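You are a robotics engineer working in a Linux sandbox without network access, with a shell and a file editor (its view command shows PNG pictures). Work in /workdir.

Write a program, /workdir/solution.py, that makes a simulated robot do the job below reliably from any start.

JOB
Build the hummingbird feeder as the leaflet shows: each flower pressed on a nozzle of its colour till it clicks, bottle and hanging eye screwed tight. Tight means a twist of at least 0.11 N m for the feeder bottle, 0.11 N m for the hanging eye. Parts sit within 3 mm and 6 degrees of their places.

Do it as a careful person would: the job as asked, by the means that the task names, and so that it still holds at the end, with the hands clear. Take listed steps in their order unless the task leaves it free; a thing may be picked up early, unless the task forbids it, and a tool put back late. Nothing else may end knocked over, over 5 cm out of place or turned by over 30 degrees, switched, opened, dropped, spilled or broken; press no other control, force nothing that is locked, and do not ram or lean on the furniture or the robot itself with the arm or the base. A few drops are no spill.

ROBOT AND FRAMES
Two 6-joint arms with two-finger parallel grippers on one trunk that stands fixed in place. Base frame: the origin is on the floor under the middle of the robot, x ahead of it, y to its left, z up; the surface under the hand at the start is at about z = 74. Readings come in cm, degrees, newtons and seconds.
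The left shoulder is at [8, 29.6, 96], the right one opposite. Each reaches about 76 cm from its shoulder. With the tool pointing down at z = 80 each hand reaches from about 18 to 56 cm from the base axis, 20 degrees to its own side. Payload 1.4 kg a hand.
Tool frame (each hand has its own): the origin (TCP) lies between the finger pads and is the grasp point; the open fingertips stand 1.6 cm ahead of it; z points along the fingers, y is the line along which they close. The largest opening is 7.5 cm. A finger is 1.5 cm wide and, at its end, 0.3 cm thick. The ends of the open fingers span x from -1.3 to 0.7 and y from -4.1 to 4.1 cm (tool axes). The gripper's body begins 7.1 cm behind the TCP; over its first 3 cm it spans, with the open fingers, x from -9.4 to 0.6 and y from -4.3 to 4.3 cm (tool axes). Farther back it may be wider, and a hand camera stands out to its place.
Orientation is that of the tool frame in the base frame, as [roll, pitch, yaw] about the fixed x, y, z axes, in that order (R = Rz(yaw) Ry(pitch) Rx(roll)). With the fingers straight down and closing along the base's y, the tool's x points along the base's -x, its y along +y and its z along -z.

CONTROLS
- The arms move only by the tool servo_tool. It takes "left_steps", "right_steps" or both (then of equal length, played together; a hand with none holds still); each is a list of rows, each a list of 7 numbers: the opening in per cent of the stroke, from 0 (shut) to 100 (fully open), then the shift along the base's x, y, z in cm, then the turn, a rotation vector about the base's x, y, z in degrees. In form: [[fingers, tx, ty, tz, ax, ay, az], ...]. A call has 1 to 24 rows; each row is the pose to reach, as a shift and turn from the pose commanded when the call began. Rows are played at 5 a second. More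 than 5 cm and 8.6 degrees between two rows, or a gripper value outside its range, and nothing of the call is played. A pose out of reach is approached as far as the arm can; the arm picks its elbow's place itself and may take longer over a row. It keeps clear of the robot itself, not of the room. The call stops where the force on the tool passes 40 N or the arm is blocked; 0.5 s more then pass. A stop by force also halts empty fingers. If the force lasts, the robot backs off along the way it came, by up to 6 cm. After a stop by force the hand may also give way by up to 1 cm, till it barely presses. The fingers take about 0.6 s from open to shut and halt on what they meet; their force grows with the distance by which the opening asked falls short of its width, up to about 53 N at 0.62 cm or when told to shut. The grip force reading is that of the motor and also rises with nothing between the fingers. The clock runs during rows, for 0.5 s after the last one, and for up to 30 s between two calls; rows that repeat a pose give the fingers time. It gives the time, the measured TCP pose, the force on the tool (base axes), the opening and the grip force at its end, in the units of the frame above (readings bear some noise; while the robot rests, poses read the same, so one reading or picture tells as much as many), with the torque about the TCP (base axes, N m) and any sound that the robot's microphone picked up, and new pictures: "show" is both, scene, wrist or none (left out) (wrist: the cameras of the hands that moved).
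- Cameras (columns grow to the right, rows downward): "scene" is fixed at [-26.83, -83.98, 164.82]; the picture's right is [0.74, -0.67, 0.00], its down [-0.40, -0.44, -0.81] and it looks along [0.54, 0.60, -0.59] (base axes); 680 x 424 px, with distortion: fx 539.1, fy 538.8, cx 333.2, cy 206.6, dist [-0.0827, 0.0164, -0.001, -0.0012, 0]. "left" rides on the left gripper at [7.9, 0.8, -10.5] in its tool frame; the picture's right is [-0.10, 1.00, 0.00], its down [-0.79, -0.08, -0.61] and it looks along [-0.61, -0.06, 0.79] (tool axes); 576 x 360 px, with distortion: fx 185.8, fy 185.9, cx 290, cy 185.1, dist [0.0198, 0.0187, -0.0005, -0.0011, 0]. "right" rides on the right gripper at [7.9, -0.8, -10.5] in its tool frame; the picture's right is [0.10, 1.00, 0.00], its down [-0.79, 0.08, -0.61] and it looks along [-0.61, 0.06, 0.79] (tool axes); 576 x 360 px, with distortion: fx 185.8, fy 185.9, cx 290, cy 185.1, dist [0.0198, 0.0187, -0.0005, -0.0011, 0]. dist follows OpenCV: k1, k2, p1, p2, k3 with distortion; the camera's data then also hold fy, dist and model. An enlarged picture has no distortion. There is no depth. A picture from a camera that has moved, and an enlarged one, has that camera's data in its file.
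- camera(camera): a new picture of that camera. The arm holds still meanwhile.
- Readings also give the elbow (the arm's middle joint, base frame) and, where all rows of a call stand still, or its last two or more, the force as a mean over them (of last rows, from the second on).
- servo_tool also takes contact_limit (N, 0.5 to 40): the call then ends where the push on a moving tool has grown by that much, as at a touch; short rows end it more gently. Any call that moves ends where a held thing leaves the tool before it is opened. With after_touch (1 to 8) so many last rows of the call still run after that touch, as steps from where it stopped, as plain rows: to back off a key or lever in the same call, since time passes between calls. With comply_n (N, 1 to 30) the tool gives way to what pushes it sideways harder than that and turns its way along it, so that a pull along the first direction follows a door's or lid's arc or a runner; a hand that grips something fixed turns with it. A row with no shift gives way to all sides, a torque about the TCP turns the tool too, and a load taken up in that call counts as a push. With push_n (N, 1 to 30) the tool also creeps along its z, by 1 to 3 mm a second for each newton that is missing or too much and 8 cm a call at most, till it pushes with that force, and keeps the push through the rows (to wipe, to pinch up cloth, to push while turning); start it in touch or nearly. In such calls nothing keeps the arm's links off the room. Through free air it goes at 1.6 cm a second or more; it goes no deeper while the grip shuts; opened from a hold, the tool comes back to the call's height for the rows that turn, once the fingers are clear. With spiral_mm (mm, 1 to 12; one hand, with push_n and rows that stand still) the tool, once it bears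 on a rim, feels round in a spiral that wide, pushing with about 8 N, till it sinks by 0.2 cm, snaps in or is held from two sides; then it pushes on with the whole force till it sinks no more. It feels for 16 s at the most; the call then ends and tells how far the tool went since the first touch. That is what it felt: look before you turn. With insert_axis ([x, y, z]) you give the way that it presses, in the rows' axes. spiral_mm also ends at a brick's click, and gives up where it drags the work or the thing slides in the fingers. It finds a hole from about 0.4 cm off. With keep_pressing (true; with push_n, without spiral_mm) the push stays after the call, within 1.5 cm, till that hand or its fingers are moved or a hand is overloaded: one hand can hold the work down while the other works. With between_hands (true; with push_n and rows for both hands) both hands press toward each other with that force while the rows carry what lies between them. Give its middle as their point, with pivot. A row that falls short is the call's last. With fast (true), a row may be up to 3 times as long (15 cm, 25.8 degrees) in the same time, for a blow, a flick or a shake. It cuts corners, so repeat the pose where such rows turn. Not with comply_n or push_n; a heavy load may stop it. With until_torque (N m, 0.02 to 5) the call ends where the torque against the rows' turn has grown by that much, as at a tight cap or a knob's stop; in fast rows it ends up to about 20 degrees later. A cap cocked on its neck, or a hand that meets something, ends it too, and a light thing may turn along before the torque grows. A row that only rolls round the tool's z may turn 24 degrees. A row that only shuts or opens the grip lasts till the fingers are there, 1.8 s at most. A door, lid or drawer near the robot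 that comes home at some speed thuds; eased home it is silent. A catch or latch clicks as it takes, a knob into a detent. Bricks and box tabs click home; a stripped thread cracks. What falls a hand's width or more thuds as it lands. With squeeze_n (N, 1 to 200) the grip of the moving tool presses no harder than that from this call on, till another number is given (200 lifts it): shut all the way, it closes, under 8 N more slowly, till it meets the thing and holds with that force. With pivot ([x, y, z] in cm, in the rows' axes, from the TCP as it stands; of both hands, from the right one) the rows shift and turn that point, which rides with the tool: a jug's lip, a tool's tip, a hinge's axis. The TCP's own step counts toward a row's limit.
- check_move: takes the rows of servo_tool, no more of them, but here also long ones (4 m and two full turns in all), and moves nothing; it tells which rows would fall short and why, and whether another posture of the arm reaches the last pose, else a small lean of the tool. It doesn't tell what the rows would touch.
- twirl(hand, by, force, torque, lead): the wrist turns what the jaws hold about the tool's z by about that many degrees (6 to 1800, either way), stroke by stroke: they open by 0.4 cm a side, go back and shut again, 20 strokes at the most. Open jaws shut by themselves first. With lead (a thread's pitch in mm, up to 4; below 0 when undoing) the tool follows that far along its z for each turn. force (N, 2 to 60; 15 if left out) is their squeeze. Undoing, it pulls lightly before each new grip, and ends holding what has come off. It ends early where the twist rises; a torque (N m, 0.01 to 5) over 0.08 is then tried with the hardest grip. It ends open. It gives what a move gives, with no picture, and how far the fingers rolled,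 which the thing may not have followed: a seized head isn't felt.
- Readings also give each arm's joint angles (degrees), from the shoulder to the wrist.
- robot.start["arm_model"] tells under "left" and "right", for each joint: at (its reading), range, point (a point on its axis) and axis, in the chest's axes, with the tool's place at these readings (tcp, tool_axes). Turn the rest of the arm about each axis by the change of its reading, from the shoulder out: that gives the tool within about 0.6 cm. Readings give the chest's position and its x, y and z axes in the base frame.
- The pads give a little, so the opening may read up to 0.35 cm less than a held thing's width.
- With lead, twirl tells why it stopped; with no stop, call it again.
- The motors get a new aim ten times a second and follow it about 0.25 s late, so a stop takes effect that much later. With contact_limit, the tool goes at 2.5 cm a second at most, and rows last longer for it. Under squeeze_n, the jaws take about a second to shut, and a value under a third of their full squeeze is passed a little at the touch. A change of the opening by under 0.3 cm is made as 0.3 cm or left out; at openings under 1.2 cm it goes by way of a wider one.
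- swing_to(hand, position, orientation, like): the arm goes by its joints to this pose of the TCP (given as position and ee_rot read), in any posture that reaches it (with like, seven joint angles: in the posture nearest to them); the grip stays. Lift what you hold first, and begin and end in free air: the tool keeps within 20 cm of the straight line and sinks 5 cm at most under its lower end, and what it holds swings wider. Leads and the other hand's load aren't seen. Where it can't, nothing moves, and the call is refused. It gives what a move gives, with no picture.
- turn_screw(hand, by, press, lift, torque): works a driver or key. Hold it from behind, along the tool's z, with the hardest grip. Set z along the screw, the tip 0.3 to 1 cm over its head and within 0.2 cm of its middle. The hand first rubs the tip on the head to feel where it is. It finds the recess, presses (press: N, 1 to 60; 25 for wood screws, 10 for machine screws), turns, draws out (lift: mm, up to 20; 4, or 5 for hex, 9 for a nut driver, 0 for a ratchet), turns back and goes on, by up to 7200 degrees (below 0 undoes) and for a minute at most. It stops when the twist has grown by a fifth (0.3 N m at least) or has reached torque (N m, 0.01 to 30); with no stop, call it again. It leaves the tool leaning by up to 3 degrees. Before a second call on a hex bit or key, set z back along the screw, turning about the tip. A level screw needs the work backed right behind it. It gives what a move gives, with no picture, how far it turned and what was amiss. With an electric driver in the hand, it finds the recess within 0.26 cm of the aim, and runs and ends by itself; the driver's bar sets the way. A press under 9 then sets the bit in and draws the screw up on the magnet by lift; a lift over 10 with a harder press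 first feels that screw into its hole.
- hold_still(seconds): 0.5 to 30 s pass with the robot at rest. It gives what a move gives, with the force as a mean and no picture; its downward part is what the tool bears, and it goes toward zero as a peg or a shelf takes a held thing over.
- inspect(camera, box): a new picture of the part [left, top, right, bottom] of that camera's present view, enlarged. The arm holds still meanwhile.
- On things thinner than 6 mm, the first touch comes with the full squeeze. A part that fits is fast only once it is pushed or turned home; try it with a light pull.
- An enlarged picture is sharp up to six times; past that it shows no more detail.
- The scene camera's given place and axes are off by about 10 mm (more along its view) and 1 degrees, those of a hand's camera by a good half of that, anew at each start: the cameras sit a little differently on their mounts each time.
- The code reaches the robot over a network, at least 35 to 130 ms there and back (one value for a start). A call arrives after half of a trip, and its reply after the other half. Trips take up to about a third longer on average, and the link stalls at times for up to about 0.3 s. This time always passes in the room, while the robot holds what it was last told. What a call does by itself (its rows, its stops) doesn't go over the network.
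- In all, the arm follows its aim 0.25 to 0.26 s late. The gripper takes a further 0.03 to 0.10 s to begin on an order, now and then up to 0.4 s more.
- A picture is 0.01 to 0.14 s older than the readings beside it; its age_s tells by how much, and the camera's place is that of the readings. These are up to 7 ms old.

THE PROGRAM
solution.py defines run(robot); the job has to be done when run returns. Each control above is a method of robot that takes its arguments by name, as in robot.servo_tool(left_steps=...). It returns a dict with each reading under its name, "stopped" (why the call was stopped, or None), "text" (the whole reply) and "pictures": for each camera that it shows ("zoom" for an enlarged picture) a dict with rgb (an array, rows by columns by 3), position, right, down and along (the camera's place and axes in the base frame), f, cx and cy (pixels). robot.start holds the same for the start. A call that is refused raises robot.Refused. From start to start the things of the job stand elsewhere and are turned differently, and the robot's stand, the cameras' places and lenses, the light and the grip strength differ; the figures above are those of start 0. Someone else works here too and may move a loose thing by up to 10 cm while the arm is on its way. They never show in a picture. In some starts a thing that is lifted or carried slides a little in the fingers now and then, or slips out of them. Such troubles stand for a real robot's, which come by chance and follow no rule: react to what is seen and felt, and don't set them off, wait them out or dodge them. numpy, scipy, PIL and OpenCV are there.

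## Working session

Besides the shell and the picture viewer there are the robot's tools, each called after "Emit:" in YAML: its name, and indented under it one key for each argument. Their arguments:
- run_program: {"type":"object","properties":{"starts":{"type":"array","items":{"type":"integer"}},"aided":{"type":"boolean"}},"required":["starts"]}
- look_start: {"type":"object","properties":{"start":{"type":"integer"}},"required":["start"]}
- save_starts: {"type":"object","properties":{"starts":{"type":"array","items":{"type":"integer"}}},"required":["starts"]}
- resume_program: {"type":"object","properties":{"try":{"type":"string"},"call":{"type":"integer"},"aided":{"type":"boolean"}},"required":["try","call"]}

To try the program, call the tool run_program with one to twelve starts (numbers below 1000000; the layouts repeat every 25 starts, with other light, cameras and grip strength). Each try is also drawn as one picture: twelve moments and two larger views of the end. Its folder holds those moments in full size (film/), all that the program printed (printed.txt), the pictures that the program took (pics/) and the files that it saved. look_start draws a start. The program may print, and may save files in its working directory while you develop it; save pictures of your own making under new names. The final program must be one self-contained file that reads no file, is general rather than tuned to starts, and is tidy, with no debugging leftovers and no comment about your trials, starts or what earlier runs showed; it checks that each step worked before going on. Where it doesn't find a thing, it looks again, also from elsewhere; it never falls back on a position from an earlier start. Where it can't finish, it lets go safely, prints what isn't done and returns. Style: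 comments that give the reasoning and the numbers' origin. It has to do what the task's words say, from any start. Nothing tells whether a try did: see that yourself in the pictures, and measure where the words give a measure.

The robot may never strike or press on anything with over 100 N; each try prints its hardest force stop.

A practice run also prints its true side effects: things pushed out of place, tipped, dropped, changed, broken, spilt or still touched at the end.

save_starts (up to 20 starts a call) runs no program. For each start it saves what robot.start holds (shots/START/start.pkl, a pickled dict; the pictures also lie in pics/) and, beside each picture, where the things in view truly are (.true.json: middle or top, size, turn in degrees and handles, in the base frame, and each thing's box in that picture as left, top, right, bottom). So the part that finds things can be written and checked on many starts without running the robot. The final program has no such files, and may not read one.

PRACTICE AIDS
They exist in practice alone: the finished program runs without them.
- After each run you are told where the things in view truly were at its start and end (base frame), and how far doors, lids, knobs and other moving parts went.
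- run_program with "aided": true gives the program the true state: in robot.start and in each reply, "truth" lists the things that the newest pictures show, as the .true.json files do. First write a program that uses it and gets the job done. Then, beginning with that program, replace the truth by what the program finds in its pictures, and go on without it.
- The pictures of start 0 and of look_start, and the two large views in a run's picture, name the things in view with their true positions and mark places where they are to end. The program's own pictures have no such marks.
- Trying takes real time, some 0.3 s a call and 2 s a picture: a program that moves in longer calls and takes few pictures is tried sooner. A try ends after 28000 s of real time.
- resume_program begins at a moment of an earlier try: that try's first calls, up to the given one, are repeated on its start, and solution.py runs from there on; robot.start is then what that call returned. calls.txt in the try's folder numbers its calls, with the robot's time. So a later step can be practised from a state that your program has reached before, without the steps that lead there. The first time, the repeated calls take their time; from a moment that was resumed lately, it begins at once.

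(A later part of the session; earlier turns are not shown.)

```bash
cd /workdir; cat src/60_bench.py
```

```text
# ------------------------------------------------- looking and finding room

# About how many cm the hand moves for a degree of each joint.
JOINT_SWEEP = np.array([.8, .7, .55, .4, .3, .2])
# The leaflet stands at the far side of the table, no nearer than this, and leans back by 1 in 2.
LEAFLET_X = 70
# The room to keep on the way from table, platform, things and leaflet. Over the table it is more
# than the small parts are high, in case one has been moved unseen.
WAY_ROOM = np.array([4.5, 2, 2, 0])
# The share of an outline that must lie on edges. A part that is elsewhere gets a quarter at most; one
# that is there gets two thirds or more, but in the shadow of hand or hood only about a half.
CLEAR, FAINT = 0.55, 0.36


class Bench:
    """The robot at its table: what it believes, how it looks, and how it gets about."""

    def __init__(self, robot):
        self.robot, self.beliefs = robot, Beliefs()
        self.left, self.right = self.arms = [Arm(robot, self.beliefs, side) for side in SIDE]
        self.scene = Camera(self.beliefs, 'scene', None, picture_pose(robot.start['pictures']['scene']), 1.2, 1.0)
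        self.lenses = {camera.name: View(robot.start['pictures'][camera.name], camera)
                       for camera in (self.scene, self.left.camera, self.right.camera)}
        parts = [BASIN, COVER, HOOD, BOTTLE, CUP, EYE] + [YELLOW_FLOWER] * 3 + [WHITE_FLOWER] * 3
        self.things = [Thing(self.beliefs, part) for part in parts]
        self.basin, self.cover, self.hood, self.bottle, self.cup, self.eye, *self.flowers = self.things
        self.dish = Thing(self.beliefs, DISH)
        self.things.append(self.dish)
        self.nozzles_told = False  # whether a picture has told the yellow nozzles from the white ones
        self.random = np.random.default_rng(0)

    def other(self, arm):
        return self.right if arm is self.left else self.left

    def family(self, thing):
        """A thing with all that it rests on and all that rests on those, the lowest one first."""
        root = [t for t in [thing] + thing.carriers() if isinstance(t, Thing)][-1]
        return [root] + [t for t in self.things if root in t.carriers()]

    def lens(self, camera):
        """The camera's plain view as it would be now, for working out what it would show."""
        view = self.lenses[camera.name]
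        view.T = camera.pose()
        return view

    def picture(self, camera, points=None):
        """A new picture, enlarged to the given points if there are any."""
        if points is None:
            return View(self.robot.camera(camera=camera.name)['pictures'][camera.name], camera)
        lens = self.lens(camera)
        pixels = np.clip(lens.pixels(points), 0, lens.size)
        # Beyond 6 times, or 32 pixels to the cm, there is no more detail than the shapes have.
        least = max(1 / 6, lens.scale(np.mean(points, 0)) / 32)
        half = lens.size / 2 * np.clip(((np.ptp(pixels, axis=0) + 12) / lens.size).max(), least, 1)
        middle = np.clip((pixels.min(0) + pixels.max(0)) / 2, half, lens.size - half)
        box = np.r_[middle - half, middle + half].astype(int).tolist()
        return View(self.robot.inspect(camera=camera.name, box=box)['pictures']['zoom'], camera)

    def bodies(self, camera, without=()):
        """All that may stand before or behind a thing in that camera's pictures."""
        bodies = [(thing.part.solids, thing.pose()) for thing in self.things if thing.known and thing not in without]
        for arm in self.arms:
            bodies += arm.bodies(with_links=arm is not camera.parent)
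        return bodies + [([PLATFORM], np.eye(4))]

    def match(self, view, thing, seen=None):
        """Fit a thing's outline in a view, within what is believed of both."""
        view.T = view.camera.pose()
        effect, doubt = self.beliefs.doubt(thing, view.camera, thing.about)
        # No single picture is trusted beyond 0.2 mm and a sixth of a pixel, or 0.3 % in depth.
        ray = thing.middle - view.place
        doubt[:3, :3] += np.eye(3) * (0.02 + 0.16 / view.scale(thing.middle)) ** 2 + np.outer(ray, ray) * 0.003 ** 2
        doubt[3:, 3:] += np.eye(3) * 0.2 ** 2
        others = self.bodies(view.camera, [thing])
        return effect, Fit(view, thing.part.solids, thing.about, thing.pose(), doubt, others, seen)

    def measure(self, view, thing, shaded=False):
        """Learn from a thing's outline in a view; false if it is not there."""
        effect, fit = self.match(view, thing)
        shaded = shaded or thing.parent in self.arms or (fit.count > 120 and len(self.family(thing)) > 1)
        if fit.quality < (FAINT if shaded else CLEAR) or fit.surprise > 5.5:
            return False
        self.beliefs.learn(effect, fit)
        return True

    def measure_all(self, view, things):
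        """Measure those things that the view takes in, large ones first; returns those seen."""
        things = [t for t in things
                  if t.known and t.tracked and view.shows(view.pixels(t.middle), -3 * view.scale(t.middle))]
        things.sort(key=lambda t: -t.part.radius * view.scale(t.middle))
        seen = [thing for thing in things if self.measure(view, thing)]
        if self.cover in things and self.cover.parent is self.basin and self.turn_cover(view):
            self.measure(view, self.cover)
        return seen

    def turn_cover(self, view):
        """Set the cover's believed turn by the colours of its nozzles and flowers; true if it was wrong.

        The outline alone fits every 60 degrees, with yellow and white exchanged. What a hand
        hides is known well enough only for its own camera.
        """
        if any(arm is not view.camera.parent and length(arm.place - self.cover.place) < 15 for arm in self.arms):
            return False
        riders, points, colours = [flower for flower in self.flowers if flower.parent is self.cover], [], []
        for k in range(6):
            place, colour = nozzle_place(k), (YELLOW, WHITE)[k % 2]
            taken = any(length((flower.local()[:3, 3] - place)[:2]) < 2 for flower in riders)
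            points += [place + circle(radius, 2.0 * taken, 8) for radius in (0.8, 1.35)] + [place[None] @ rz(30).T]
            colours += [colour] * 8 + [colour if taken else RED] * 8 + [RED]
        turns = np.arange(0, 360, 5)
        points = np.vstack([apply(self.cover.pose() @ pose(R=rz(turn)), np.vstack(points)) for turn in turns])
        pixels, view.T = view.pixels(points), view.camera.pose()
        before = cast(self.bodies(view.camera, [self.cover, *riders]), view.place, unit(points - view.place))[0]
        free = (view.shows(pixels) & (before > length(points - view.place))).reshape(len(turns), -1)
        if free.mean() < 0.45:
            return False
        seen, expected = sample(view.tints, pixels.reshape(len(turns), -1, 2))[..., :2], TINT[colours, :2]
        fits = np.array([contrasts(tints[ok]) @ contrasts(expected[ok]) for tints, ok in zip(seen, free)])
        self.nozzles_told |= fits.max() > 0.6
        if fits.max() < max(0.6, fits[[-1, 0, 1]].max() + 0.12):
            return False
        self.cover.put(self.basin, self.cover.local() @ pose(R=rz(turns[fits.argmax()])), [.08, .08, .05, .3, .3, 4])
        return True

    def look(self, camera, thing):
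        """Measure a thing in a picture that is enlarged to it; false if it is not there."""
        view = self.picture(camera, apply(thing.pose(), thing.about + 1.15 * (thing.part.skin - thing.about)))
        return self.measure(view, thing, thing.part.colour in (WHITE, PINK) and camera is not self.scene)

    def find_fingers(self, arm):
        """The camera sits up to a cm off its given place: fit it to the fingers that it sees."""
        hand = Node(self.beliefs, arm, np.eye(4), np.zeros(6))
        seen = 0
        for opening in (FULL_GAP, 2.5):
            arm.grip(opening)
            fingers = grid([-3, 1.5], [-opening / 2 - 2.5, opening / 2 + 2.5], [-2, 2])
            view = self.picture(arm.camera, apply(arm.pose(), fingers))
            effect, doubt = self.beliefs.doubt(hand, arm.camera, hand.about)
            doubt += np.diag([0.02] * 3 + [0.1] * 3) ** 2
            fit = Fit(view, finger_solids(arm.gap), hand.about, arm.pose(), doubt, [([PALM], arm.pose())])
            if fit.quality > CLEAR:
                self.beliefs.learn(effect, fit)
                seen += 1
        return seen == 2

    def obstacles(self, arm, ignore=()):
        """(pose inverse, bulk cylinders) of all that this arm and its load must not touch.

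        A lost thing counts at its last place while it is searched for, as it is likely to be near.
        """
        return [(inverse(t.pose()), t.part.bulk) for t in self.things if t not in ignore and arm not in t.carriers()]

    def load(self, arm):
        """Points on all that the arm carries, in its tool frame."""
        back, carried = inverse(arm.pose()), [t for t in self.things if arm in t.carriers()]
        return np.vstack([np.zeros((0, 3))] + [apply(back @ t.pose(), t.part.skin) for t in carried])

    def room(self, arm, T, obstacles, points=np.zeros((0, 3))):
        """How far hand, forearm and more points of the tool frame are from the table, the
        platform, the obstacles and the leaflet."""
        elbow, pitch = skeleton(arm.side, joints_for(arm.side, T))[0][1:3]
        radii = np.r_[HAND_BALLS[:, 3], np.full(7, 4.0), np.zeros(len(points))]
        points = np.vstack([apply(T, HAND_BALLS[:, :3]), np.linspace(elbow, pitch, 7), apply(T, points)])
        height = points[:, 2] - TABLE_Z
        plate = np.maximum(PLATFORM.corners.min(0) - points, points - PLATFORM.corners.max(0))
        gaps = np.array([height, length(np.maximum(plate, 0)) - 0.5, LEAFLET_X + 0.5 * height - points[:, 0]])
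        return np.insert((gaps - radii).min(1), 2, distance_to(obstacles, points, radii))

    def route(self, arm, T, wanted):
        """Joint readings on a way to T that keeps the `wanted` room, or None.

        Where the straight way is barred, trees grow from both ends till they meet (RRT-connect).
        """
        obstacles = self.obstacles(arm)
        points = np.vstack([self.load(arm)] + [finger_points(gap) for gap in (arm.gap, arm.opening or arm.gap)])
        start, goal, ends = arm.q, arm.joints(T), [arm.pose(), T]
        rooms = [self.room(arm, end, obstacles, points) for end in ends]

        def free(q):
            # Near either end, the need grows from the room that this end has.
            here = arm.pose(q=q)
            needs = [room - 0.3 + 0.25 * length(here[:3, 3] - end[:3, 3]) for room, end in zip(rooms, ends)]
            return (self.room(arm, here, obstacles, points) >= np.min([wanted, *needs], 0)).all()

        def steps(a, b):
            return np.linspace(a, b, int(2 + length((b - a) * JOINT_SWEEP) / 1.5))[1:]

        def grow(tree, target):
            way = min(tree, key=lambda way: length((way[-1] - target) * JOINT_SWEEP))
            for k, q in enumerate(itertools.takewhile(free, steps(way[-1], target))):
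                way = way + [q]
                if k % 3 == 2:
                    tree.append(way)
            return way

        trees, halfway = [[[start]], [[goal]]], forward(arm.side, (start + goal) / 2)
        arches = [goal] + [joints_for(arm.side, shifted(halfway, rise * UP)) for rise in (3, 6, 10, 15)]
        for k in range(300):
            anywhere = start + self.random.random() * (goal - start) + self.random.normal(size=6) * min(3 + k, 25)
            target = np.clip(arches[k] if k < len(arches) else anywhere, JOINT_LOW + 1, JOINT_HIGH - 1)
            first = grow(trees[k % 2], target)
            second = grow(trees[1 - k % 2], first[-1])
            if np.allclose(first[-1], second[-1]):
                way = (first + second[::-1])[::-1 if k % 2 else 1]
                for _ in range(40 if k else 0):
                    i, j = sorted(self.random.integers(len(way), size=2))
                    cut = list(steps(way[i], way[j]))
                    if len(cut) < j - i and all(map(free, cut)):
                        way[i + 1:j + 1] = cut
                return way[2:-1:2] + [goal] if k else [goal]
        return None

    def travel(self, arm, T):
        way = self.route(arm, T, WAY_ROOM) or self.route(arm, T, WAY_ROOM / 2)
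        if way is None:
            raise Trouble(f'there is no free way for the {arm.side} hand')
        arm.refuge, back = None, way[-2::-1] + [arm.q]
        try:
            arm.follow(way)
            if length(arm.place - T[:3, 3]) > 2:
                raise Blocked(f'the {arm.side} hand did not get where it should')
        except Blocked:
            arm.follow(back, push=0)
            raise

    def park(self, arm):
        """Out to the side, clear of the other arm and of the scene camera's view."""
        T = pose([16, 55 * SIDE[arm.side], 99], hand_axes(70 * SIDE[arm.side]))
        if length(arm.place - T[:3, 3]) > 3:
            self.travel(arm, T)

    def take_turn(self, arm):
        """Only one arm at a time works over the table."""
        self.park(self.other(arm))


def distance_to(obstacles, points, radii=0.0):
    least = np.inf
    for back, bulk in obstacles:
        local = apply(back, points)
        out = length(local[:, :2])[:, None] - bulk[:, 0]
        over = np.maximum(bulk[:, 1] - local[:, 2:], local[:, 2:] - bulk[:, 2])
        gaps = np.hypot(np.maximum(out, 0), np.maximum(over, 0)) + np.minimum(np.maximum(out, over), 0)
        least = min(least, (gaps.min(1) - radii).min())
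    return least
```

```bash
cd /workdir; cat src/70_handling.py
```

```text
# ------------------------------------------------------ picking and placing

# The middle of the pads' tips in the tool frame.
PAD_TIP = np.array([-0.15, 0, 1.52])
# Beyond these tilts the palm (negative) or the camera (positive) meets the table.
TILTS = (0, 10, -10, 20, -20, 30, -30, 38, -38, 44, 48, 52)
# Where a part is taken when it stands, lies or is upside down: height on its axis, width there,
# how far the tips go past that point, and how far above it the hand waits and looks.
FLOWER_GRIPS = [(1.78, 3.11, .8, 3.2), (1.78, 3.11, .8, 3.6), (.4, 1.8, .8, 3.2)]
GRIPS = {BASIN: [(4.4, 3.18, 1.3, 3.8)], COVER: [(1.3, 4.5, .65, 3.2)], HOOD: [(2.85, 2.7, .65, 3.2)],
         CUP: [(1.3, 4.4, .8, 3.2), (.95, 4.4, .9, 4.2), (.6, 4.4, .8, 3.2)],
         YELLOW_FLOWER: FLOWER_GRIPS, WHITE_FLOWER: FLOWER_GRIPS,
         BOTTLE: [(9.9, 5.6, 1.2, 3.6), (8.5, 5.6, .9, 4.9)], EYE: [(2.69, .82, .9, 2.8), (.55, 2.45, .6, 3.2)]}
# With the cover on, only the end of the basin's post stands free.
POST_END = (5.1, 3.18, .45, 3.2)
# Squeeze in N: firm, as the parts are rigid and are pressed or twisted in the same grip.
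SQUEEZE = 40
# How high the gripped place stands above the table on a part that lies.
LYING_TOPS = {BOTTLE: 5.62, EYE: 2.5, CUP: 4.46, YELLOW_FLOWER: 3.0, WHITE_FLOWER: 3.0}
# How far a held thing may shift and turn in the fingers on one way.
SLIDE = np.array([.15, .05, .15, 1.5, 2.5, 1.5])
# Tilts and rolls for a thing that is too far off for a grasp. The arm reaches furthest with the hand
# almost level, and then the hand has to lie on its side to keep the camera off the table.
LEVEL_HAND, STEEP_HAND = ((67, 64, 60), (90, -90)), ((20, 30, 40, 50), (0, 90, -90))
# A petal is pinched with the tips this far from the flower's axis and this high over its foot: the lower
# finger just meets the tube, and comes up under the petal before the upper one can push it off.
PETAL_PINCH, PETAL_HEIGHT = 0.3, 1.5
# The first opening keeps that finger off the table. Small steps and a soft squeeze do not flick the flower away.
PETAL_OPENINGS, PETAL_SQUEEZE = (1.9, 1.55, 1.2, .87, .54), 7
# A push in N that is sure to keep a touch, in spite of the joints' friction.
LIGHT_PUSH = 2.5
# The feeder is built where the right hand can still turn the eye on its top, and both hands
# reach its nozzles. The basin's perch and a finger's room make the radius that is kept clear.
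SITE_RADIUS = 11.5


class Grasp:
    """The fingers closing along `across` on a thing, tilted about that line from pointing `down`."""

    def __init__(self, thing, grip, down, across, tilt):
        height, self.width, depth, self.rise = grip
        point, down = apply(thing.pose(), height * UP), unit(down - across * (across @ down))
        R = rot(-tilt * across) @ np.c_[np.cross(across, down), across, down]
        self.thing, self.point, self.opening = thing, height * UP, min(FULL_GAP, self.width + 1.5)
        self.held = inverse(pose(point - R @ (PAD_TIP - depth * UP), R)) @ thing.pose()
        # The tilt that the tool has when it holds the thing upright.
        self.slant = np.degrees(np.arctan2(-self.held[0, 2], -self.held[2, 2]))

    @property
    def T(self):
        return self.thing.pose() @ inverse(self.held)


def grasps(thing, tilts=TILTS, covered=False):
    """The ways to take a thing as it stands or lies."""
    T, part = thing.pose(), thing.part
    axis = T[:3, 2]
    if abs(axis[2]) > 0.8:
        # A flower sits firmly with one petal on one pad and two on the other; the eye by its flats.
        step = {72: 36, 180: 180}.get(part.period, 15)
        grip, down = POST_END if covered else GRIPS[part][0 if axis[2] > 0 else -1], -axis * np.sign(axis[2])
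        lines = [T[:3, :3] @ rz(turn)[:, 0] for turn in range(0, 360, step)]
    else:
        leans = range(-30, 31, 10) if part is BOTTLE else [0]
        grip, down = GRIPS[part][:2][-1], -UP
        lines = [sign * rot(axis * lean) @ unit(np.cross(UP, axis)) for lean in leans for sign in (1, -1)]
    return [Grasp(thing, grip, down, across, tilt) for across in lines for tilt in tilts]


def backed_off(T, rise):
    """The tool drawn back, half along its fingers and half upwards, by about `rise` in height."""
    way = UP - T[:3, 2]
    return shifted(T, way * rise / max(way[2], 1.5))


def lowest_tip(R):
    """The way from the TCP to the lowest edge of the shut fingertips, for the tool axes R."""
    corners = finger_points(0)
    corners = corners[corners[:, 2] > 1.5] @ R.T
    return corners[corners[:, 2] < corners[:, 2].min() + 0.1].mean(0)


def stretched_hands(bearing, tilts, rolls):
    return [hand_axes(bearing + swing, tilt) @ rz(roll)
            for swing in range(-24, 25, 8) for tilt in tilts for roll in rolls]


def steady_rests(part):
    """The ways in which a part is set down, the best first; the eye is too shaky on its foot or its ring's edge."""
    return RESTS[part][-1:] if part is EYE else RESTS[part]


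def spun(T, step=15):
    return [T @ pose(R=rz(spin)) for spin in range(0, 360, step)]


class Goal:
    """Where a thing shall go: any of some `seats` in the frame of its host (None for the table).

    It is clear of the host at `clear` above its seat. `slants` is the range of Grasp.slant that will do.
    """

    def __init__(self, host, seats, clear=0.5, slants=(-180, 180)):
        self.host, self.seats, self.clear, self.slants = host, seats, clear, slants

    def pose(self, seat, height=0.0):
        raised = shifted(seat, height * UP)
        return raised if self.host is None else self.host.pose() @ raised


class Handling(Survey):

    def __init__(self, robot):
        super().__init__(robot)
        self.site = None
        # After a failure, chance enters the choices, so that the same thing is not tried again.
        self.whim = 0.0

    def choose(self, arm, options, gaps, most=np.inf):
        """The best (cost, anything) of (tool poses, anything) options, or None.

        The arm must reach all poses of an option with room round hand and forearm. `gaps` lists
        (points of the tool frame, obstacles) that may come closer than that in the first pose.
        """
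        rough = []
        for poses, extra in options:
            q = joints_for(arm.side, poses[0])
            if leeway(q) > -6:
                tilt = angle_between(poses[0][:3, 2], -UP)
                # A stretched arm sags, and answers poorly to small steps.
                cost = tilt ** 2 / 60 + 0.04 * abs(q[5]) + 0.05 * abs(q[4]) + 0.5 * max(0, 60 - q[2])
                rough.append((cost + self.whim * self.random.random(), poses, extra))
        best, obstacles = None, self.obstacles(arm)
        for cost, poses, extra in sorted(rough, key=lambda option: option[0]):
            if cost >= most:
                break
            spare = min(leeway(arm.joints(T, 1, 0)) for T in poses)
            cost += 1.5 * max(0, 8 - spare)
            if spare < 2 or cost >= most:
                continue
            body = min(self.room(arm, T, obstacles).min() for T in poses)
            tips = min(distance_to(near, apply(poses[0], points)) for points, near in gaps)
            cost += 15 * max(0, 1.2 - body) + 15 * max(0, 0.8 - tips)
            if body > 0.35 and tips > 0.15 and apply(poses[0], gaps[0][0])[:, 2].min() > TABLE_Z + 0.2 and cost < most:
                best, most = (cost, extra), cost
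        return best

    def choose_grasp(self, arm, options, most=np.inf):
        gaps = [(finger_points(options[0].opening), self.obstacles(arm, [options[0].thing]))]
        return self.choose(arm, [([g.T, backed_off(g.T, g.rise)], g) for g in options], gaps, most)

    def choose_seat(self, arm, thing, held, width, goal, most=np.inf):
        """The best (cost, seat) for a thing that has the pose `held` in the tool frame."""
        hosts = self.family(goal.host) if goal.host else []
        gaps = [(finger_points(width + 1.2), self.obstacles(arm, self.family(thing))),
                (apply(held, thing.part.skin), self.obstacles(arm, self.family(thing) + hosts))]
        options = [([goal.pose(seat, h) @ inverse(held) for h in (0, goal.clear + 1.5)], seat) for seat in goal.seats]
        return self.choose(arm, options, gaps, most)

    def plan(self, thing, goal):
        """The best (arm, grasp) with which a thing can be both taken and brought to a goal, or None."""
        groups = {}
        for grasp in grasps(thing, covered=self.cover.parent is thing):
            if goal.slants[0] <= grasp.slant <= goal.slants[1]:
                groups.setdefault(round(grasp.slant / 4), []).append(grasp)
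        best, most = None, np.inf
        for key in sorted(groups, key=abs):
            for arm in self.arms:
                taking = self.choose_grasp(arm, groups[key], most)
                if taking:
                    cost, grasp = taking
                    placing = self.choose_seat(arm, thing, grasp.held, grasp.width, goal, most - cost)
                    if placing:
                        best, most = (arm, grasp), cost + placing[0]
        return best

    def see(self, arm, thing):
        """Measure a thing on the table, or the feeder, from the hand that is over it."""
        if not self.look(arm.camera, thing) and not self.measure(self.picture(arm.camera), thing):
            self.family(thing)[0].lose()
            raise Trouble(f'the {thing.name} is not where it was')

    def see_held(self, arm, share=1.0):
        """Measure how the thing sits in the fingers, allowing for more and more of a slide."""
        for share in (share, 2.5, 5):
            arm.held.unsettle(SLIDE * share)
            if self.look(arm.camera, arm.held):
                return
        raise Trouble(f'the {arm.held.name} does not sit in the {arm.side} hand as it did')

    def close_on(self, arm, grasp):
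        """Bring the open fingers round a thing from just above it, and shut them."""
        thing = grasp.thing
        arm.descend(grasp.T)
        if length(arm.place - grasp.T[:3, 3]) > 0.6:
            raise Trouble(f'the fingers met something beside the {thing.name}')
        arm.grip(0, squeeze_n=SQUEEZE)
        if abs(arm.gap - grasp.width + 0.1) > 0.45:
            raise Trouble(f'the fingers closed to {arm.gap} cm on the {thing.name}')
        # Closing centres the thing between the pads, and may rock one that lies.
        held, upright = inverse(arm.pose()) @ thing.pose(), abs(thing.pose()[2, 2]) > 0.8
        held[1, 3] -= apply(held, grasp.point)[1]
        thing.put(arm, held, [.05, .06, .05, .5, .5, 3] if upright else [.1, .06, .1, 4, 2, 4])
        arm.held, arm.width = thing, grasp.width

    def hover(self, arm, grasp):
        """Wait with open fingers just above a grasp, and correct it by what the hand's camera shows."""
        self.travel(arm, backed_off(grasp.T, grasp.rise))
        for _ in range(3):
            self.see(arm, grasp.thing)
            hover = backed_off(grasp.T, grasp.rise)
            miss = length(arm.place - hover[:3, 3])
            if miss > 2.5 or min(leeway(arm.joints(T)) for T in (grasp.T, hover)) < -1:
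                raise Trouble(f'the {grasp.thing.name} is not where its grasp was planned')
            arm.settle(hover, grasp.T[:3, 3] - hover[:3, 3])
            if miss < 0.5:
                break
        arm.refuge = hover[:3, 3]

    def pick(self, arm, grasp):
        """Take a thing from the table; false if a closer look shows that this grasp will not do."""
        self.take_turn(arm)
        arm.opening = grasp.opening
        # The first look is from above all low parts, as the thing may have been moved meanwhile.
        above = backed_off(grasp.T, grasp.rise + 5)
        if length(arm.place - above[:3, 3]) > 3 and leeway(arm.joints(above)) > 0:
            self.travel(arm, above)
            if grasp.thing not in self.measure_all(self.picture(arm.camera), self.things):
                self.see(arm, grasp.thing)
            if not self.choose_grasp(arm, [grasp]):
                return False
        self.hover(arm, grasp)
        self.close_on(arm, grasp)
        arm.withdraw()
        self.see_held(arm)
        return True

    def take(self, thing, goal):
        """Get a thing into a hand so that it can be brought to a goal; returns that arm.

        If no grasp suits both ends, the thing is first put down in a better place or position.
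        """
        for _ in range(8):
            plan = self.plan(thing, goal)
            if plan is None:
                self.fetch(thing)
            elif self.pick(*plan):
                return plan[0]
        raise Trouble(f'no way is found to take the {thing.name}')

    def holding(self, arm, goal, seat, height):
        """The tool pose that holds the thing `height` above a seat."""
        return goal.pose(seat, height) @ inverse(arm.held.local())

    def carry(self, arm, goal):
        """Carry the held thing to above one of the goal's seats; returns that seat."""
        thing = arm.held
        choice = self.choose_seat(arm, thing, thing.local(), arm.gap, goal)
        if choice is None:
            raise Trouble(f'the {thing.name} cannot be brought to its place as it is held')
        self.travel(arm, self.holding(arm, goal, choice[1], goal.clear + 1.5))
        return choice[1]

    def let_go(self, arm, thing, host, T, deviation):
        """Take the load off the held thing, believed at T on its host, and open the fingers."""
        thing.put(host, T, deviation)
        arm.held, arm.refuge = None, backed_off(arm.pose(), 3.2)[:3, 3]
        arm.relax()
        arm.grip(arm.gap + 1.2)

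    def berths(self, thing, rest):
        """A goal of free places on the table, off the site and within easy reach of a hand."""
        upright, rest = abs(rest[2, 2]) > 0.99, shifted(rest, -apply(rest, thing.about) * [1, 1, 0])
        size = length(apply(rest, thing.part.skin)[:, :2]).max()
        obstacles, spots, seats = self.obstacles(None, [thing]), [], []
        low, high = np.clip(np.add(self.strip, [size / 2, -size / 2]), -46, 46)
        for spot in grid(np.arange(26, 57, 2), np.arange(low, high, 2), [0]):
            arm = min(self.arms, key=lambda arm: arm.distance(spot))
            # At about 36 cm from its foot, an arm can tilt its hand furthest to all sides.
            off, from_site = abs(arm.distance(spot) - 36), length((spot - self.site)[:2])
            room = min(distance_to(obstacles, spot + [[0, 0, TABLE_Z + 1]]), from_site - SITE_RADIUS + 1.5) - size
            if off < (14 if upright else 5) and room > 2:
                cost = 0.1 * length((spot - thing.middle)[:2]) + 0.3 * off + 2 * max(0, off - 8)
                cost += 2 * max(0, 7 - room) + 0.3 * max(0, 28 - from_site)
                spots.append((cost + self.whim * self.random.random() / 2, arm.bearing(spot), spot))
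        for _ in range(4):
            if spots:
                _, bearing, spot = min(spots, key=lambda s: s[0])
                spots = [s for s in spots if length(s[2] - spot) > 7]
                # A lying thing can be stood up unless its foot points at the arm.
                for turn in [0] if upright else (180, 140, -140, 100, -100, 70, -70):
                    seats += spun(pose(spot, rz(bearing + turn)) @ rest, 15 if upright else thing.part.period or 20)
        return Goal(None, seats)

    def set_down(self, arm, goal, rest=STANDING):
        """Put the held thing on the table, and see that it stays there."""
        thing = arm.held
        seat = self.carry(arm, goal)
        with contextlib.suppress(Trouble):  # however it sits in the fingers, it has to be put down
            self.see_held(arm)
        self.measure_all(self.picture(arm.camera), [t for t in self.things if t is not thing])
        arm.settle(self.holding(arm, goal, seat, 1.2), -UP, 0.3)
        # The table's height is known to 3 mm; the soft joints make that a light touch.
        arm.descend(self.holding(arm, goal, seat, -0.2), 0.5)
        seat = shifted(seat, (thing.middle - apply(seat, thing.about)) * [1, 1, 0])
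        self.let_go(arm, thing, None, seat, on_table(0.3, 5, abs(rest[2, 2]) > 0.99))
        thing.rests = [rest]
        arm.withdraw()
        if not self.look(arm.camera, thing) and not self.look(self.scene, thing):
            thing.lose()
            raise Trouble(f'the {thing.name} did not stay where it was set down')

    def fetch(self, thing):
        """Bring a thing into easy reach, as upright as one grasp allows."""
        rests = steady_rests(thing.part)
        for rest in [rest for rest in rests if rest[2, 2] > thing.pose()[2, 2] - 0.1] or rests:
            goal = self.berths(thing, rest)
            plan = self.plan(thing, goal)
            if plan:
                if self.pick(*plan):
                    self.set_down(plan[0], goal, rest)
                return
        standing_flower = thing in self.flowers and thing.pose()[2, 2] > 0.8
        if not (standing_flower and self.tug(thing)) and not self.drag(thing):
            raise Trouble(f'the {thing.name} is out of reach')

    def pulls(self, thing):
        """(arm, shift) for the free ways on which a thing can be drawn to an arm, the best first."""
        skin, others = apply(thing.pose(), thing.part.skin), self.obstacles(None, [thing])
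        arms = sorted(self.arms, key=lambda arm: arm.distance(thing.middle))
        for arm, far, aside in itertools.product(arms, (11, 7, 4), (0, 25, -25, 50, -50)):
            pull = -far * rz(arm.bearing(thing.middle) + aside)[:, 0]
            if min(distance_to(others, skin + pull * share) for share in (0.33, 0.67, 1)) > 0.8:
                yield arm, pull

    def tug(self, flower):
        """Bring a standing flower nearer by a petal's edge, as it tips over if drawn; false if there is no way."""
        petals = apply(flower.pose(), PETAL_HEIGHT * UP)
        gaps = [(finger_points(PETAL_OPENINGS[0]), self.obstacles(None, [flower]))]
        for arm, pull in self.pulls(flower):
            poses = [pose(petals - PETAL_PINCH * unit(R[:, 2] * [1, 1, 0]) - R @ PAD_TIP, R)
                     for R in stretched_hands(arm.bearing(petals), *LEVEL_HAND)]
            options = [([shifted(T, way + back) for way in (0, pull / 2, pull) for back in (0, -2.2 * T[:3, 2])], T)
                       for T in poses]
            choice = self.choose(arm, options, gaps)
            if choice:
                self.pinch(arm, flower, choice[1], pull)
                return True
        return False

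    def pinch(self, arm, flower, T, pull):
        self.take_turn(arm)
        arm.opening, back, planned = PETAL_OPENINGS[0], -2.2 * T[:3, 2], flower.middle

        def seen_pinch():
            self.see(arm, flower)
            if length(flower.middle - planned) > 2.5:
                raise Trouble(f'the {flower.name} is not where its pinch was planned')
            return shifted(T, flower.middle - planned)

        self.travel(arm, shifted(T, back + 2.5 * UP))
        for _ in range(2):
            arm.settle(shifted(seen_pinch(), back), -back, 0.2)
        arm.refuge = arm.place
        arm.descend(shifted(T, flower.middle - planned + back / 4), 0.5)
        arm.descend(seen_pinch(), 0.3)
        # Until it is set down, the flower may spring out of this grip to anywhere.
        flower.lose()
        for opening in PETAL_OPENINGS[1:]:
            arm.grip(opening, squeeze_n=PETAL_SQUEEZE)
        if arm.gap < PETAL_OPENINGS[-1] + 0.03:
            raise Trouble(f'the fingers missed the petal of the {flower.name}')
        start, arm.refuge = arm.pose(), arm.refuge + pull
        arm.slide(shifted(start, 1.3 * UP), push=0)
        arm.slide(shifted(start, pull + 1.3 * UP), 1.5)
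        arm.descend(shifted(start, pull - 0.1 * UP), 0.4)
        flower.put(None, shifted(flower.pose(), (arm.place - start[:3, 3]) * [1, 1, 0]), on_table(0.7, 10))
        arm.grip(PETAL_OPENINGS[0])
        arm.withdraw()
        self.see(arm, flower)

    def drag(self, thing):
        """Lay the shut fingers on a thing and draw it nearer; false if there is no way."""
        part, T = thing.part, thing.pose()
        lying = abs(T[2, 2]) < 0.8
        top = apply(T, GRIPS[part][1 if lying else 0][0] * UP)
        top[2] = TABLE_Z + LYING_TOPS.get(part, 0) if lying else apply(T, part.skin)[:, 2].max()
        for hand, (arm, pull) in itertools.product((LEVEL_HAND, STEEP_HAND), self.pulls(thing)):
            # The tips press a little beyond the middle, or the friction on the table tips the thing towards the hand.
            poses = [pose(top - 0.5 * unit(pull) - lowest_tip(R), R) for R in stretched_hands(arm.bearing(top), *hand)]
            options = [([U, backed_off(U, 2.2), shifted(U, pull / 2), shifted(U, pull)], U) for U in poses]
            choice = self.choose(arm, options, [(finger_points(0), self.obstacles(None, [thing]))])
            if choice:
                self.draw(arm, thing, choice[1], pull)
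                return True
        return False

    def draw(self, arm, thing, T, pull):
        self.take_turn(arm)
        offset, arm.opening = T[:3, 3] - thing.middle, 2.5
        self.travel(arm, backed_off(T, 3))
        self.see(arm, thing)
        arm.opening = 0
        arm.settle(pose(thing.middle + offset + 1.5 * UP, T[:3, :3]), -UP, 0.3)
        arm.refuge = arm.place + UP
        arm.descend(pose(thing.middle + offset - 0.2 * UP, T[:3, :3]), 0.4)
        start = arm.pose()
        arm.slide(start, 0.5, LIGHT_PUSH)
        arm.slide(shifted(start, pull), 0.8, LIGHT_PUSH)
        moved = shifted(thing.pose(), (arm.place - start[:3, 3]) * [1, 1, 0])
        thing.put(None, moved, on_table(1, 20, abs(moved[2, 2]) > 0.8))
        arm.refuge = arm.place + 3.5 * UP
        arm.relax()
        arm.withdraw()
        arm.grip(2.5)
        self.see(arm, thing)
```

```bash
cd /workdir; cat src/80_assembly.py
```

```text
# ------------------------------------------------------ building the feeder

# For each part on the feeder: the height of its seat on its host, how far above that it is clear
# of the host, and how far above it the post, nozzle or stem meets its hole. All from the shapes.
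SEATS = {COVER: (2.62, 2.85, 2.8), YELLOW_FLOWER: (.4, .9, .86), WHITE_FLOWER: (.4, .9, .86), BOTTLE: (4.4, 1.1, 1.02),
         HOOD: (10.35, 6.3, 4.4), CUP: (13.75, 2.9, 2.8), EYE: (15.8, .85, .8)}
# Where the tries aim, along and across the scene camera's line of sight; its errors are mostly along it.
PECKS = [(0, 0), (0, 0), (-.17, 0), (.17, 0), (0, -.17), (0, .17), (-.32, 0), (.32, 0)]
# The turn that takes each thread from its start to its stop.
THREADS = {BOTTLE: 900, EYE: 1090}
STROKE_ROLL = 106
# The twist in N m that counts as tight: the 0.11 asked for, and twice the error of its reading.
TIGHT = 0.15
# The least score of a sighting right on a part's seat, where little else can be.
SEATED_SCORE = 1.25
# Pressing and turning move the feeder by a cm or two. If it is further off its site, someone has moved it.
DRIFT = 3
TRIES = 14


class Assembly(Handling):

    def __init__(self, robot):
        super().__init__(robot)
        self.turned = {BOTTLE: 0, EYE: 0}
        self.running = {BOTTLE: [], EYE: []}
        self.mounting = None

    def choose_site(self):
        """The place for the feeder that has the fewest things in its way."""
        def cost(spot):
            crowd = sum((1000 if thing is self.dish else 20) + SITE_RADIUS - gap
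                        for thing, gap in self.gaps_round(spot).items() if gap < SITE_RADIUS)
            return crowd + abs(self.right.distance(spot) - 33) + 0.5 * self.left.distance(spot)

        # Nearer than this, the command for a hard push on the near nozzles would lie in the platform.
        spots = grid(np.arange(30.5, 36), np.arange(-14, 0), [TABLE_Z])
        spots = spots[(np.abs(self.right.distance(spots) - 32.5) < 2.5) & (self.left.distance(spots) < 46.5)]
        self.site = min(spots, key=cost)

    def gaps_round(self, spot):
        return {t: length((apply(t.pose(), t.part.skin) - spot)[:, :2]).min() for t in self.things
                if t.known and t not in self.family(self.basin)}

    def way_to_site(self):
        return (self.site - self.basin.place) * [1, 1, 0]

    def place_basin(self):
        if self.site is None:
            self.choose_site()
        for _ in range(10):
            thing, gap = min(self.gaps_round(self.site).items(), key=lambda item: item[1])
            if gap < SITE_RADIUS - 1 and thing is not self.dish:
                self.fetch(thing)
        if length(self.way_to_site()) > 1.5:
            goal = Goal(None, spun(pose(self.site)))
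            self.set_down(self.take(self.basin, goal), goal)
            self.jostle(0.3)
        if length(self.way_to_site()) > 1.5:
            raise Trouble('the basin is not where it was to go')

    def goal_for(self, thing, host, slants, places=((0, 0, 0),)):
        """The goal of a part's seats on its host; a screwed part is brought to the start of its thread."""
        z, clear, catch = SEATS[thing.part]
        start = catch if thing.part in THREADS else 0
        seats = [seat for place in places for seat in spun(pose([*place[:2], z + start]), 10)]
        return Goal(host, seats, clear - start, slants)

    def see_feeder(self, arm):
        """Measure the feeder and the held part together, from the hand and from the scene camera."""
        feeder, held = self.family(self.basin), [arm.held] if arm.held else []
        points = np.vstack([apply(t.pose(), t.part.skin) for t in feeder + held])
        views = self.picture(arm.camera), self.picture(self.scene, points)
        for _ in range(2):
            seen = [thing for view in views for thing in self.measure_all(view, feeder + held)]
            if set(seen) & set(feeder):
                return seen
            self.jostle(1.5)
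        self.basin.lose()
        raise Trouble('the feeder is not where it was')

    def jostle(self, shift):
        """Allow for the feeder having slid on the table, and the cover on the basin."""
        self.basin.unsettle(on_table(shift, 0))
        if self.cover.parent is self.basin:
            self.cover.unsettle([.04, .04, 0, 0, 0, 8 * shift])

    def offset(self, arm, goal, seat):
        """Where the held part is from its seat: how far beside the seat's axis, and how far up it."""
        height = (arm.held.place - goal.pose(seat)[:3, 3]) @ goal.host.pose()[:3, 2]
        return arm.held.place - goal.pose(seat, height)[:3, 3] + height * UP

    def align(self, arm, goal, seat, aim):
        """Hold the part right over its seat, with its hole just clear of the post, nozzle or stem."""
        _, clear, catch = SEATS[arm.held.part]
        near = goal.clear - (clear - catch) + 0.65
        for k in range(8):
            self.see_feeder(arm)
            offset = self.offset(arm, goal, seat) - aim
            miss = length(offset[:2])
            if miss > 3:
                raise Trouble('the feeder stands otherwise than it did')
            if k and miss < max(0.1, 0.04 * k) and offset[2] < near + 1:
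                return
            # The hood's skirt comes down round the stem only when it is roughly in place.
            arm.settle(shifted(self.holding(arm, goal, seat, near if miss < 1 else goal.clear + 0.6), aim), -UP, 0.08)
            arm.refuge = self.holding(arm, goal, seat, goal.clear + 1.6)[:3, 3]
            self.see_held(arm, 0.2)
        raise Trouble(f'the {arm.held.name} does not come to rest over its seat')

    def mount(self, thing, goal, lower, sure):
        """Aim a part at its post, nozzle or stem and `lower` it until that says that it is on; returns the arm.

        Its height is then known to within `sure`. A part that may be fast on the feeder is let go
        there whatever goes wrong, or the hand would carry the feeder off.
        """
        arm = self.take(thing, goal)
        arm.home, self.mounting = False, (thing, goal)
        seat = self.carry(arm, goal)
        try:
            for peck in PECKS:
                aim = rz(heading(self.site - self.scene.place)) @ [*peck, 0]
                self.see_held(arm)
                self.align(arm, goal, seat, aim)
                self.jostle(0.1)
                arm.home = lower(arm, goal, seat, aim)
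                if arm.home:
                    return arm
                arm.slide(self.holding(arm, goal, seat, goal.clear + 1))
                self.jostle(0.2)
            raise Trouble(f'the {thing.name} does not find its hole')
        finally:
            if arm.home:
                turn = rz(heading((inverse(goal.host.pose()) @ thing.pose())[:3, 0]))
                self.let_go(arm, thing, goal.host, pose(seat[:3, 3], turn), [.06, .06, sure, 1, 1, 3])
                self.jostle(0.3)
                arm.withdraw()

    def height_of(self, arm, thing):
        """How far a part on the feeder is seen above its seat."""
        for _ in range(2):
            seen = [thing in self.see_feeder(arm)] + [self.look(camera, thing) for camera in (arm.camera, self.scene)]
            if any(seen):
                return thing.local()[2, 3] - SEATS[thing.part][0]
            thing.unsettle([.2, .2, .8, 4, 4, 15])
        thing.lose()
        raise Trouble(f'the {thing.name} is not on the feeder')

    def slip_on(self, arm, goal, seat, aim):
        catch = SEATS[arm.held.part][2]
        arm.descend(shifted(self.holding(arm, goal, seat, catch - 1), aim), 0.3)
        if self.offset(arm, goal, seat)[2] > catch - 0.5:
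            return False
        # From here the post or stem leads it.
        arm.descend(shifted(arm.pose(), (-0.2 - self.offset(arm, goal, seat)[2]) * UP), 0.5)
        return self.offset(arm, goal, seat)[2] < 0.6

    def stack(self, thing, host):
        """Lower the cover over the post, or the hood or the cup over the stem."""
        arm = max(self.arms, key=lambda arm: arm.place[0])
        if thing.parent is not host:
            arm = self.mount(thing, self.goal_for(thing, host, (-22, 55)), self.slip_on, 0.25)
        if abs(self.height_of(arm, thing)) > 0.35:
            raise Trouble(f'the {thing.name} is not down on its seat')

    def free_nozzles(self, part):
        taken = [flower.local()[:2, 3] for flower in self.flowers if flower.parent is self.cover]
        places = [nozzle_place(k) for k in range(part is WHITE_FLOWER, 6, 2)]
        return [place for place in places if all(length(place[:2] - other) > 2 for other in taken)]

    def tell_nozzles(self):
        """A flower is pressed on for good, so look from more places if the nozzles' colours are not yet seen."""
        for arm, lookout in itertools.product(self.arms[::-1], LOOKOUTS):
            if not self.nozzles_told and self.look_out(arm, lookout):
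                self.see_feeder(arm)
        if not self.nozzles_told:
            raise Trouble("the nozzles' colours cannot be told")

    def press_on(self, arm, goal, seat, aim):
        """Push the flower down its nozzle, harder and harder until it clicks; nothing else shows that it is fast."""
        arm.slide(shifted(self.holding(arm, goal, seat, 0.2), aim), 0.3, push=5)
        if self.offset(arm, goal, seat)[2] < 0.6:
            T = arm.pose()
            for push in (11, 17, 23, 29):
                if not arm.home:
                    arm.slide(T, 0.5, push)
        return arm.home

    def fit_flower(self, part, count):
        """Press flowers of one colour on their nozzles until `count` of them are on."""
        loose = [flower for flower in self.flowers if flower.part is part and flower.parent is None]
        if 3 - len(loose) >= count:
            return
        if length(self.way_to_site()) > DRIFT:
            self.place_basin()
        self.tell_nozzles()
        flower = min(loose, key=lambda flower: min(arm.distance(flower.place) for arm in self.arms))
        # Held at more of a slant, it would turn in the fingers when pressed.
        goal = self.goal_for(flower, self.cover, (-12, 22), self.free_nozzles(part))
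        self.see_feeder(self.mount(flower, goal, self.press_on, 0.03))

    def arc(self, arm, axis, until, step):
        """Joint readings that turn the upright tool about an upright axis as far as the roll `until`."""
        T, path = arm.pose(), []
        T = pose(axis) @ pose(R=turn_onto(T[:3, 2], -UP)) @ pose(-axis) @ T
        for k in range(40):
            q = arm.joints(pose(axis, rz(step * k)) @ pose(-axis) @ T)
            if k and (q[5] - until) * step > 0:
                break
            path.append(q)
        return path

    def regrip(self, arm, thing):
        """Take a part that sits on its thread from above, with the wrist turned far back."""
        def best_grasp():
            options = [(arm.joints(grasp.T)[5], grasp) for grasp in grasps(thing, [0])]
            return max((option for option in options if option[0] < STROKE_ROLL + 3), key=lambda option: option[0])

        def in_hand(grasp):
            return length(arm.place - grasp.T[:3, 3]) < 1.2 and angle_between(arm.pose()[:3, 2], -UP) < 8

        roll, grasp = best_grasp()
        if in_hand(grasp):
            arm.grip(2 * thing.part.radius + 2.2)
            arm.follow(self.arc(arm, apply(thing.pose(), grasp.point), roll, 18), fast=True)
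            if not self.measure_all(self.picture(arm.camera), self.family(thing)):
                self.see_feeder(arm)
            grasp = best_grasp()[1]
        if in_hand(grasp):
            arm.settle(shifted(grasp.T, 0.3 * UP), -UP, 0.15)
        else:
            if arm.refuge is not None:
                arm.withdraw()
            self.take_turn(arm)
            arm.opening = min(FULL_GAP, 2 * thing.part.radius + 1.8)
            self.hover(arm, grasp)
        self.close_on(arm, grasp)

    def shove(self, arm):
        """Slide a feeder that has been moved back to its site, by the part held on its thread; true if so."""
        start, stand = arm.pose(), self.basin.pose()
        for shift in (self.way_to_site(), 0.6 * self.way_to_site()):
            if length(shift) > DRIFT and leeway(arm.joints(shifted(start, shift), 1, 0)) > -3:
                arm.slide(shifted(start, shift), 0.6, LIGHT_PUSH, eased=True)
                self.basin.put(None, shifted(stand, (arm.place - start[:3, 3]) * [1, 1, 0]), on_table(0.5, 0))
                return True
        return False

    def wind(self, arm, thing, push):
        """Turn the held part clockwise as far as the wrist goes; returns the twists read."""
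        path, twists = self.arc(arm, apply(thing.pose(), GRIPS[thing.part][0][0] * UP), -STROKE_ROLL, -7), []
        arm.follow(path[:1], 1, push)
        for first in range(1, len(path), 6):
            arm.follow(path[first:first + 6], 3, push)
            twists.append(arm.twist)
        self.turned[thing.part] += 7 * (len(path) - 1)
        return twists

    def stroke(self, arm, thing, host, push):
        """Grip a part anew, wind it on and let go of it on its thread, whatever happens; returns the twists read."""
        for shoved in (False, True):
            self.regrip(arm, thing)
            try:
                if shoved or not self.shove(arm):
                    return self.wind(arm, thing, push)
            finally:
                z, _, catch = SEATS[thing.part]
                z += catch * max(0, 1 - self.turned[thing.part] / THREADS[thing.part])
                turn = rz(heading((inverse(host.pose()) @ thing.pose())[:3, 0]))
                self.let_go(arm, thing, host, pose(z * UP, turn), [.03, .03, .15, .3, .3, 4])
                self.jostle(0.35)

    def touch_on(self, arm, goal, seat, aim):
        """Set the part on its thread's start and move it a little: if the thread has taken, the feeder comes along.

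        The start of a thread holds a pull of about 3 N, enough for the basin but not for the whole
        feeder. So the bottle is lifted, and the eye is moved sideways, where a loose one slides on the stem.
        """
        arm.home, T = True, shifted(self.holding(arm, goal, seat, 0), aim)
        for push in (0, LIGHT_PUSH):
            arm.slide(T, 0.25, push, eased=True)
        T, stand, level = arm.pose(), self.basin.pose(), self.offset(arm, goal, seat)[2]
        if arm.held is self.eye:
            aside = unit(T[:3, 1] * [1, 1, 0])
            arm.slide(shifted(T, np.copysign(1.3, aside @ self.way_to_site()) * aside), 0.3, LIGHT_PUSH, eased=True)
        else:
            arm.slide(shifted(T, 1.2 * UP), 0.4, 0, eased=True)
        self.basin.unsettle([.4, .4, .5 * (arm.held is self.bottle), 1, 1, 0])
        try:
            self.see_feeder(arm)
            arm.home = length(self.offset(arm, goal, seat) - level * UP) < 0.4
        finally:
            self.basin.put(None, shifted(stand, (self.basin.place - stand[:3, 3]) * [1, 1, 0]), on_table(0.3, 0))
            if arm.home:
                arm.descend(self.holding(arm, goal, seat, level - 0.1), 0.4)
        if arm.home:
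            self.shove(arm)
        return arm.home

    def tighten(self, arm, thing, host):
        """Turn a part stroke by stroke; returns the twist that it took in the last one.

        The feeder is held by its friction on the table alone, so it turns along once the thread is
        tight, at a twist that grows with the push: about 0.01 N m for each N. Nothing can strip.
        """
        part, twist = thing.part, 0.0
        while self.turned[part] < THREADS[part] - 60:
            early = self.turned[part] < THREADS[part] - 400
            self.running[part] += self.stroke(arm, thing, host, 10) * early
        for push in (18, 22, 26, 30):
            if twist < TIGHT:
                # What the joints' own friction adds to the reading is known from the easy turns.
                twist = np.median(self.stroke(arm, thing, host, push)) - np.median(self.running[part])
        return twist

    def screw(self, thing, host):
        """Screw the bottle on the post, or the eye on the stem."""
        arm, part = self.right, thing.part
        if thing.parent is not host:
            # The bottle is stood up first; the lying eye can only be brought from the side.
            goal = self.goal_for(thing, host, (-12, 12) if part is BOTTLE else (-88, 88))
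            self.turned[part], self.running[part] = 0, []
            self.height_of(self.mount(thing, goal, self.touch_on, 0.1), thing)
        # From now on the feeder's turn on the table is not known, and no longer matters.
        for rider in self.flowers + [self.cover]:
            rider.tracked = False
        twist = self.tighten(arm, thing, host)
        arm.grip(2 * part.radius + 2.2)
        arm.refuge = arm.place + GRIPS[part][0][3] * UP
        arm.withdraw()
        thing.unsettle([0, 0, .4, 0, 0, 0])
        height = self.height_of(arm, thing)
        if twist < TIGHT or height > 0.35:
            raise Trouble(f'the {thing.name} takes {twist:.2f} N m and is {height:.1f} cm above its seat')
        print(f'The {thing.name} is tight, at {twist:.2f} N m.')

    def free_hands(self):
        """Take the hands back from whatever they touch, and put down what they hold."""
        for arm in self.arms:
            if arm.held is not None:
                with contextlib.suppress(Trouble):  # the fingers meet if the thing is gone
                    arm.grip(0)
            if arm.refuge is not None:
                arm.relax()
                if arm.held is None:
                    arm.grip(max(arm.opening, arm.gap + 1.2, 3))
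                arm.withdraw()
        for arm in self.arms:
            if arm.held is not None:
                self.update(self.picture(arm.camera))
                self.sweep(self.scene)
                self.put_away(arm)

    def put_away(self, arm):
        """Put the held thing on the table: in a steady rest if the grip allows one, else with the least fall."""
        thing, leaning = arm.held, []
        for hand in (pose(R=hand_axes(0, tilt)) for tilt in TILTS):
            T = hand @ thing.local()
            lowest = min(apply(T, thing.part.skin)[:, 2].min(), apply(hand, finger_points(FULL_GAP))[:, 2].min() - 0.4)
            leaning.append(pose((TABLE_Z + T[2, 3] - lowest) * UP, rz(-heading(T[:3, 2])) @ T[:3, :3]))
        for rest in steady_rests(thing.part) + sorted(leaning, key=lambda rest: apply(rest, thing.about)[2]):
            goal = self.berths(thing, rest)
            if self.choose_seat(arm, thing, thing.local(), arm.gap, goal):
                return self.set_down(arm, goal, rest)
        raise Trouble(f'no place is found for the {thing.name}')

    def look_on_seat(self, camera, thing, goal):
        """A part that has left the hand may have dropped over its post or stem."""
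        T = goal.pose(goal.seats[0])
        view = self.picture(camera, apply(T, thing.part.skin))
        score, U, _ = sighting(view, thing.part, pose(T[2, 3] * UP), apply(T, thing.about), self.bodies(camera))
        if score > SEATED_SCORE and length(np.subtract(*view.pixels([U[:3, 3], T[:3, 3]]))) < view.scale(T[:3, 3]):
            turn = rz(heading((inverse(goal.host.pose()) @ U)[:3, 0]))
            thing.put(goal.host, pose(goal.seats[0][:3, 3], turn), [.06, .06, .4, 1, 1, 10])

    def recover(self):
        """After a failure: hands back and empty, and every part found again."""
        self.free_hands()
        for camera in [arm.camera for arm in self.arms if arm.place[0] > 22] + [self.scene]:
            if camera is not self.scene:
                self.update(self.picture(camera))
            if self.mounting and self.mounting[0] in self.missing() and self.mounting[0] not in self.flowers:
                self.look_on_seat(camera, *self.mounting)
        self.sweep(self.scene)
        self.hunt()

    def steps(self):
        """The leaflet's steps, in its order."""
        return [('finding the parts', self.survey),
                ('basin', self.place_basin),
                ('cover', self.stack, self.cover, self.basin),
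                *[(f'{part.name} {count}', self.fit_flower, part, count)
                  for part in (YELLOW_FLOWER, WHITE_FLOWER) for count in (1, 2, 3)],
                ('bottle', self.screw, self.bottle, self.basin),
                ('hood', self.stack, self.hood, self.bottle),
                ('ant cup', self.stack, self.cup, self.bottle),
                ('hanging eye', self.screw, self.eye, self.bottle)]

    def attempt(self, name, step, *arguments):
        """Do a step, trying again after each failure; false if it cannot be done."""
        vain_hunts = 0
        for tries in range(TRIES):
            self.whim = 4.0 * tries
            try:
                if tries:
                    self.recover()
                step(*arguments)
                return True
            except (Trouble, self.robot.Refused, np.linalg.LinAlgError) as trouble:
                print(f'{name}: {trouble}')
                vain_hunts += isinstance(trouble, Gone)
            if vain_hunts == 2:
                break
        return False

    def clear_hands(self):
        for tries in range(3):
            self.whim = 10.0 * tries
            try:
                self.free_hands()
                for arm in sorted(self.arms, key=lambda arm: -arm.place[0]):
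                    self.park(arm)
                return
            except Trouble as trouble:
                print(f'clearing the hands: {trouble}')


def run(robot):
    job = Assembly(robot)
    steps = job.steps()
    while steps and job.attempt(*steps[0]):
        steps.pop(0)
    job.clear_hands()
    print('Not done: ' + ', '.join(step[0] for step in steps) if steps else 'The feeder is built.')
```

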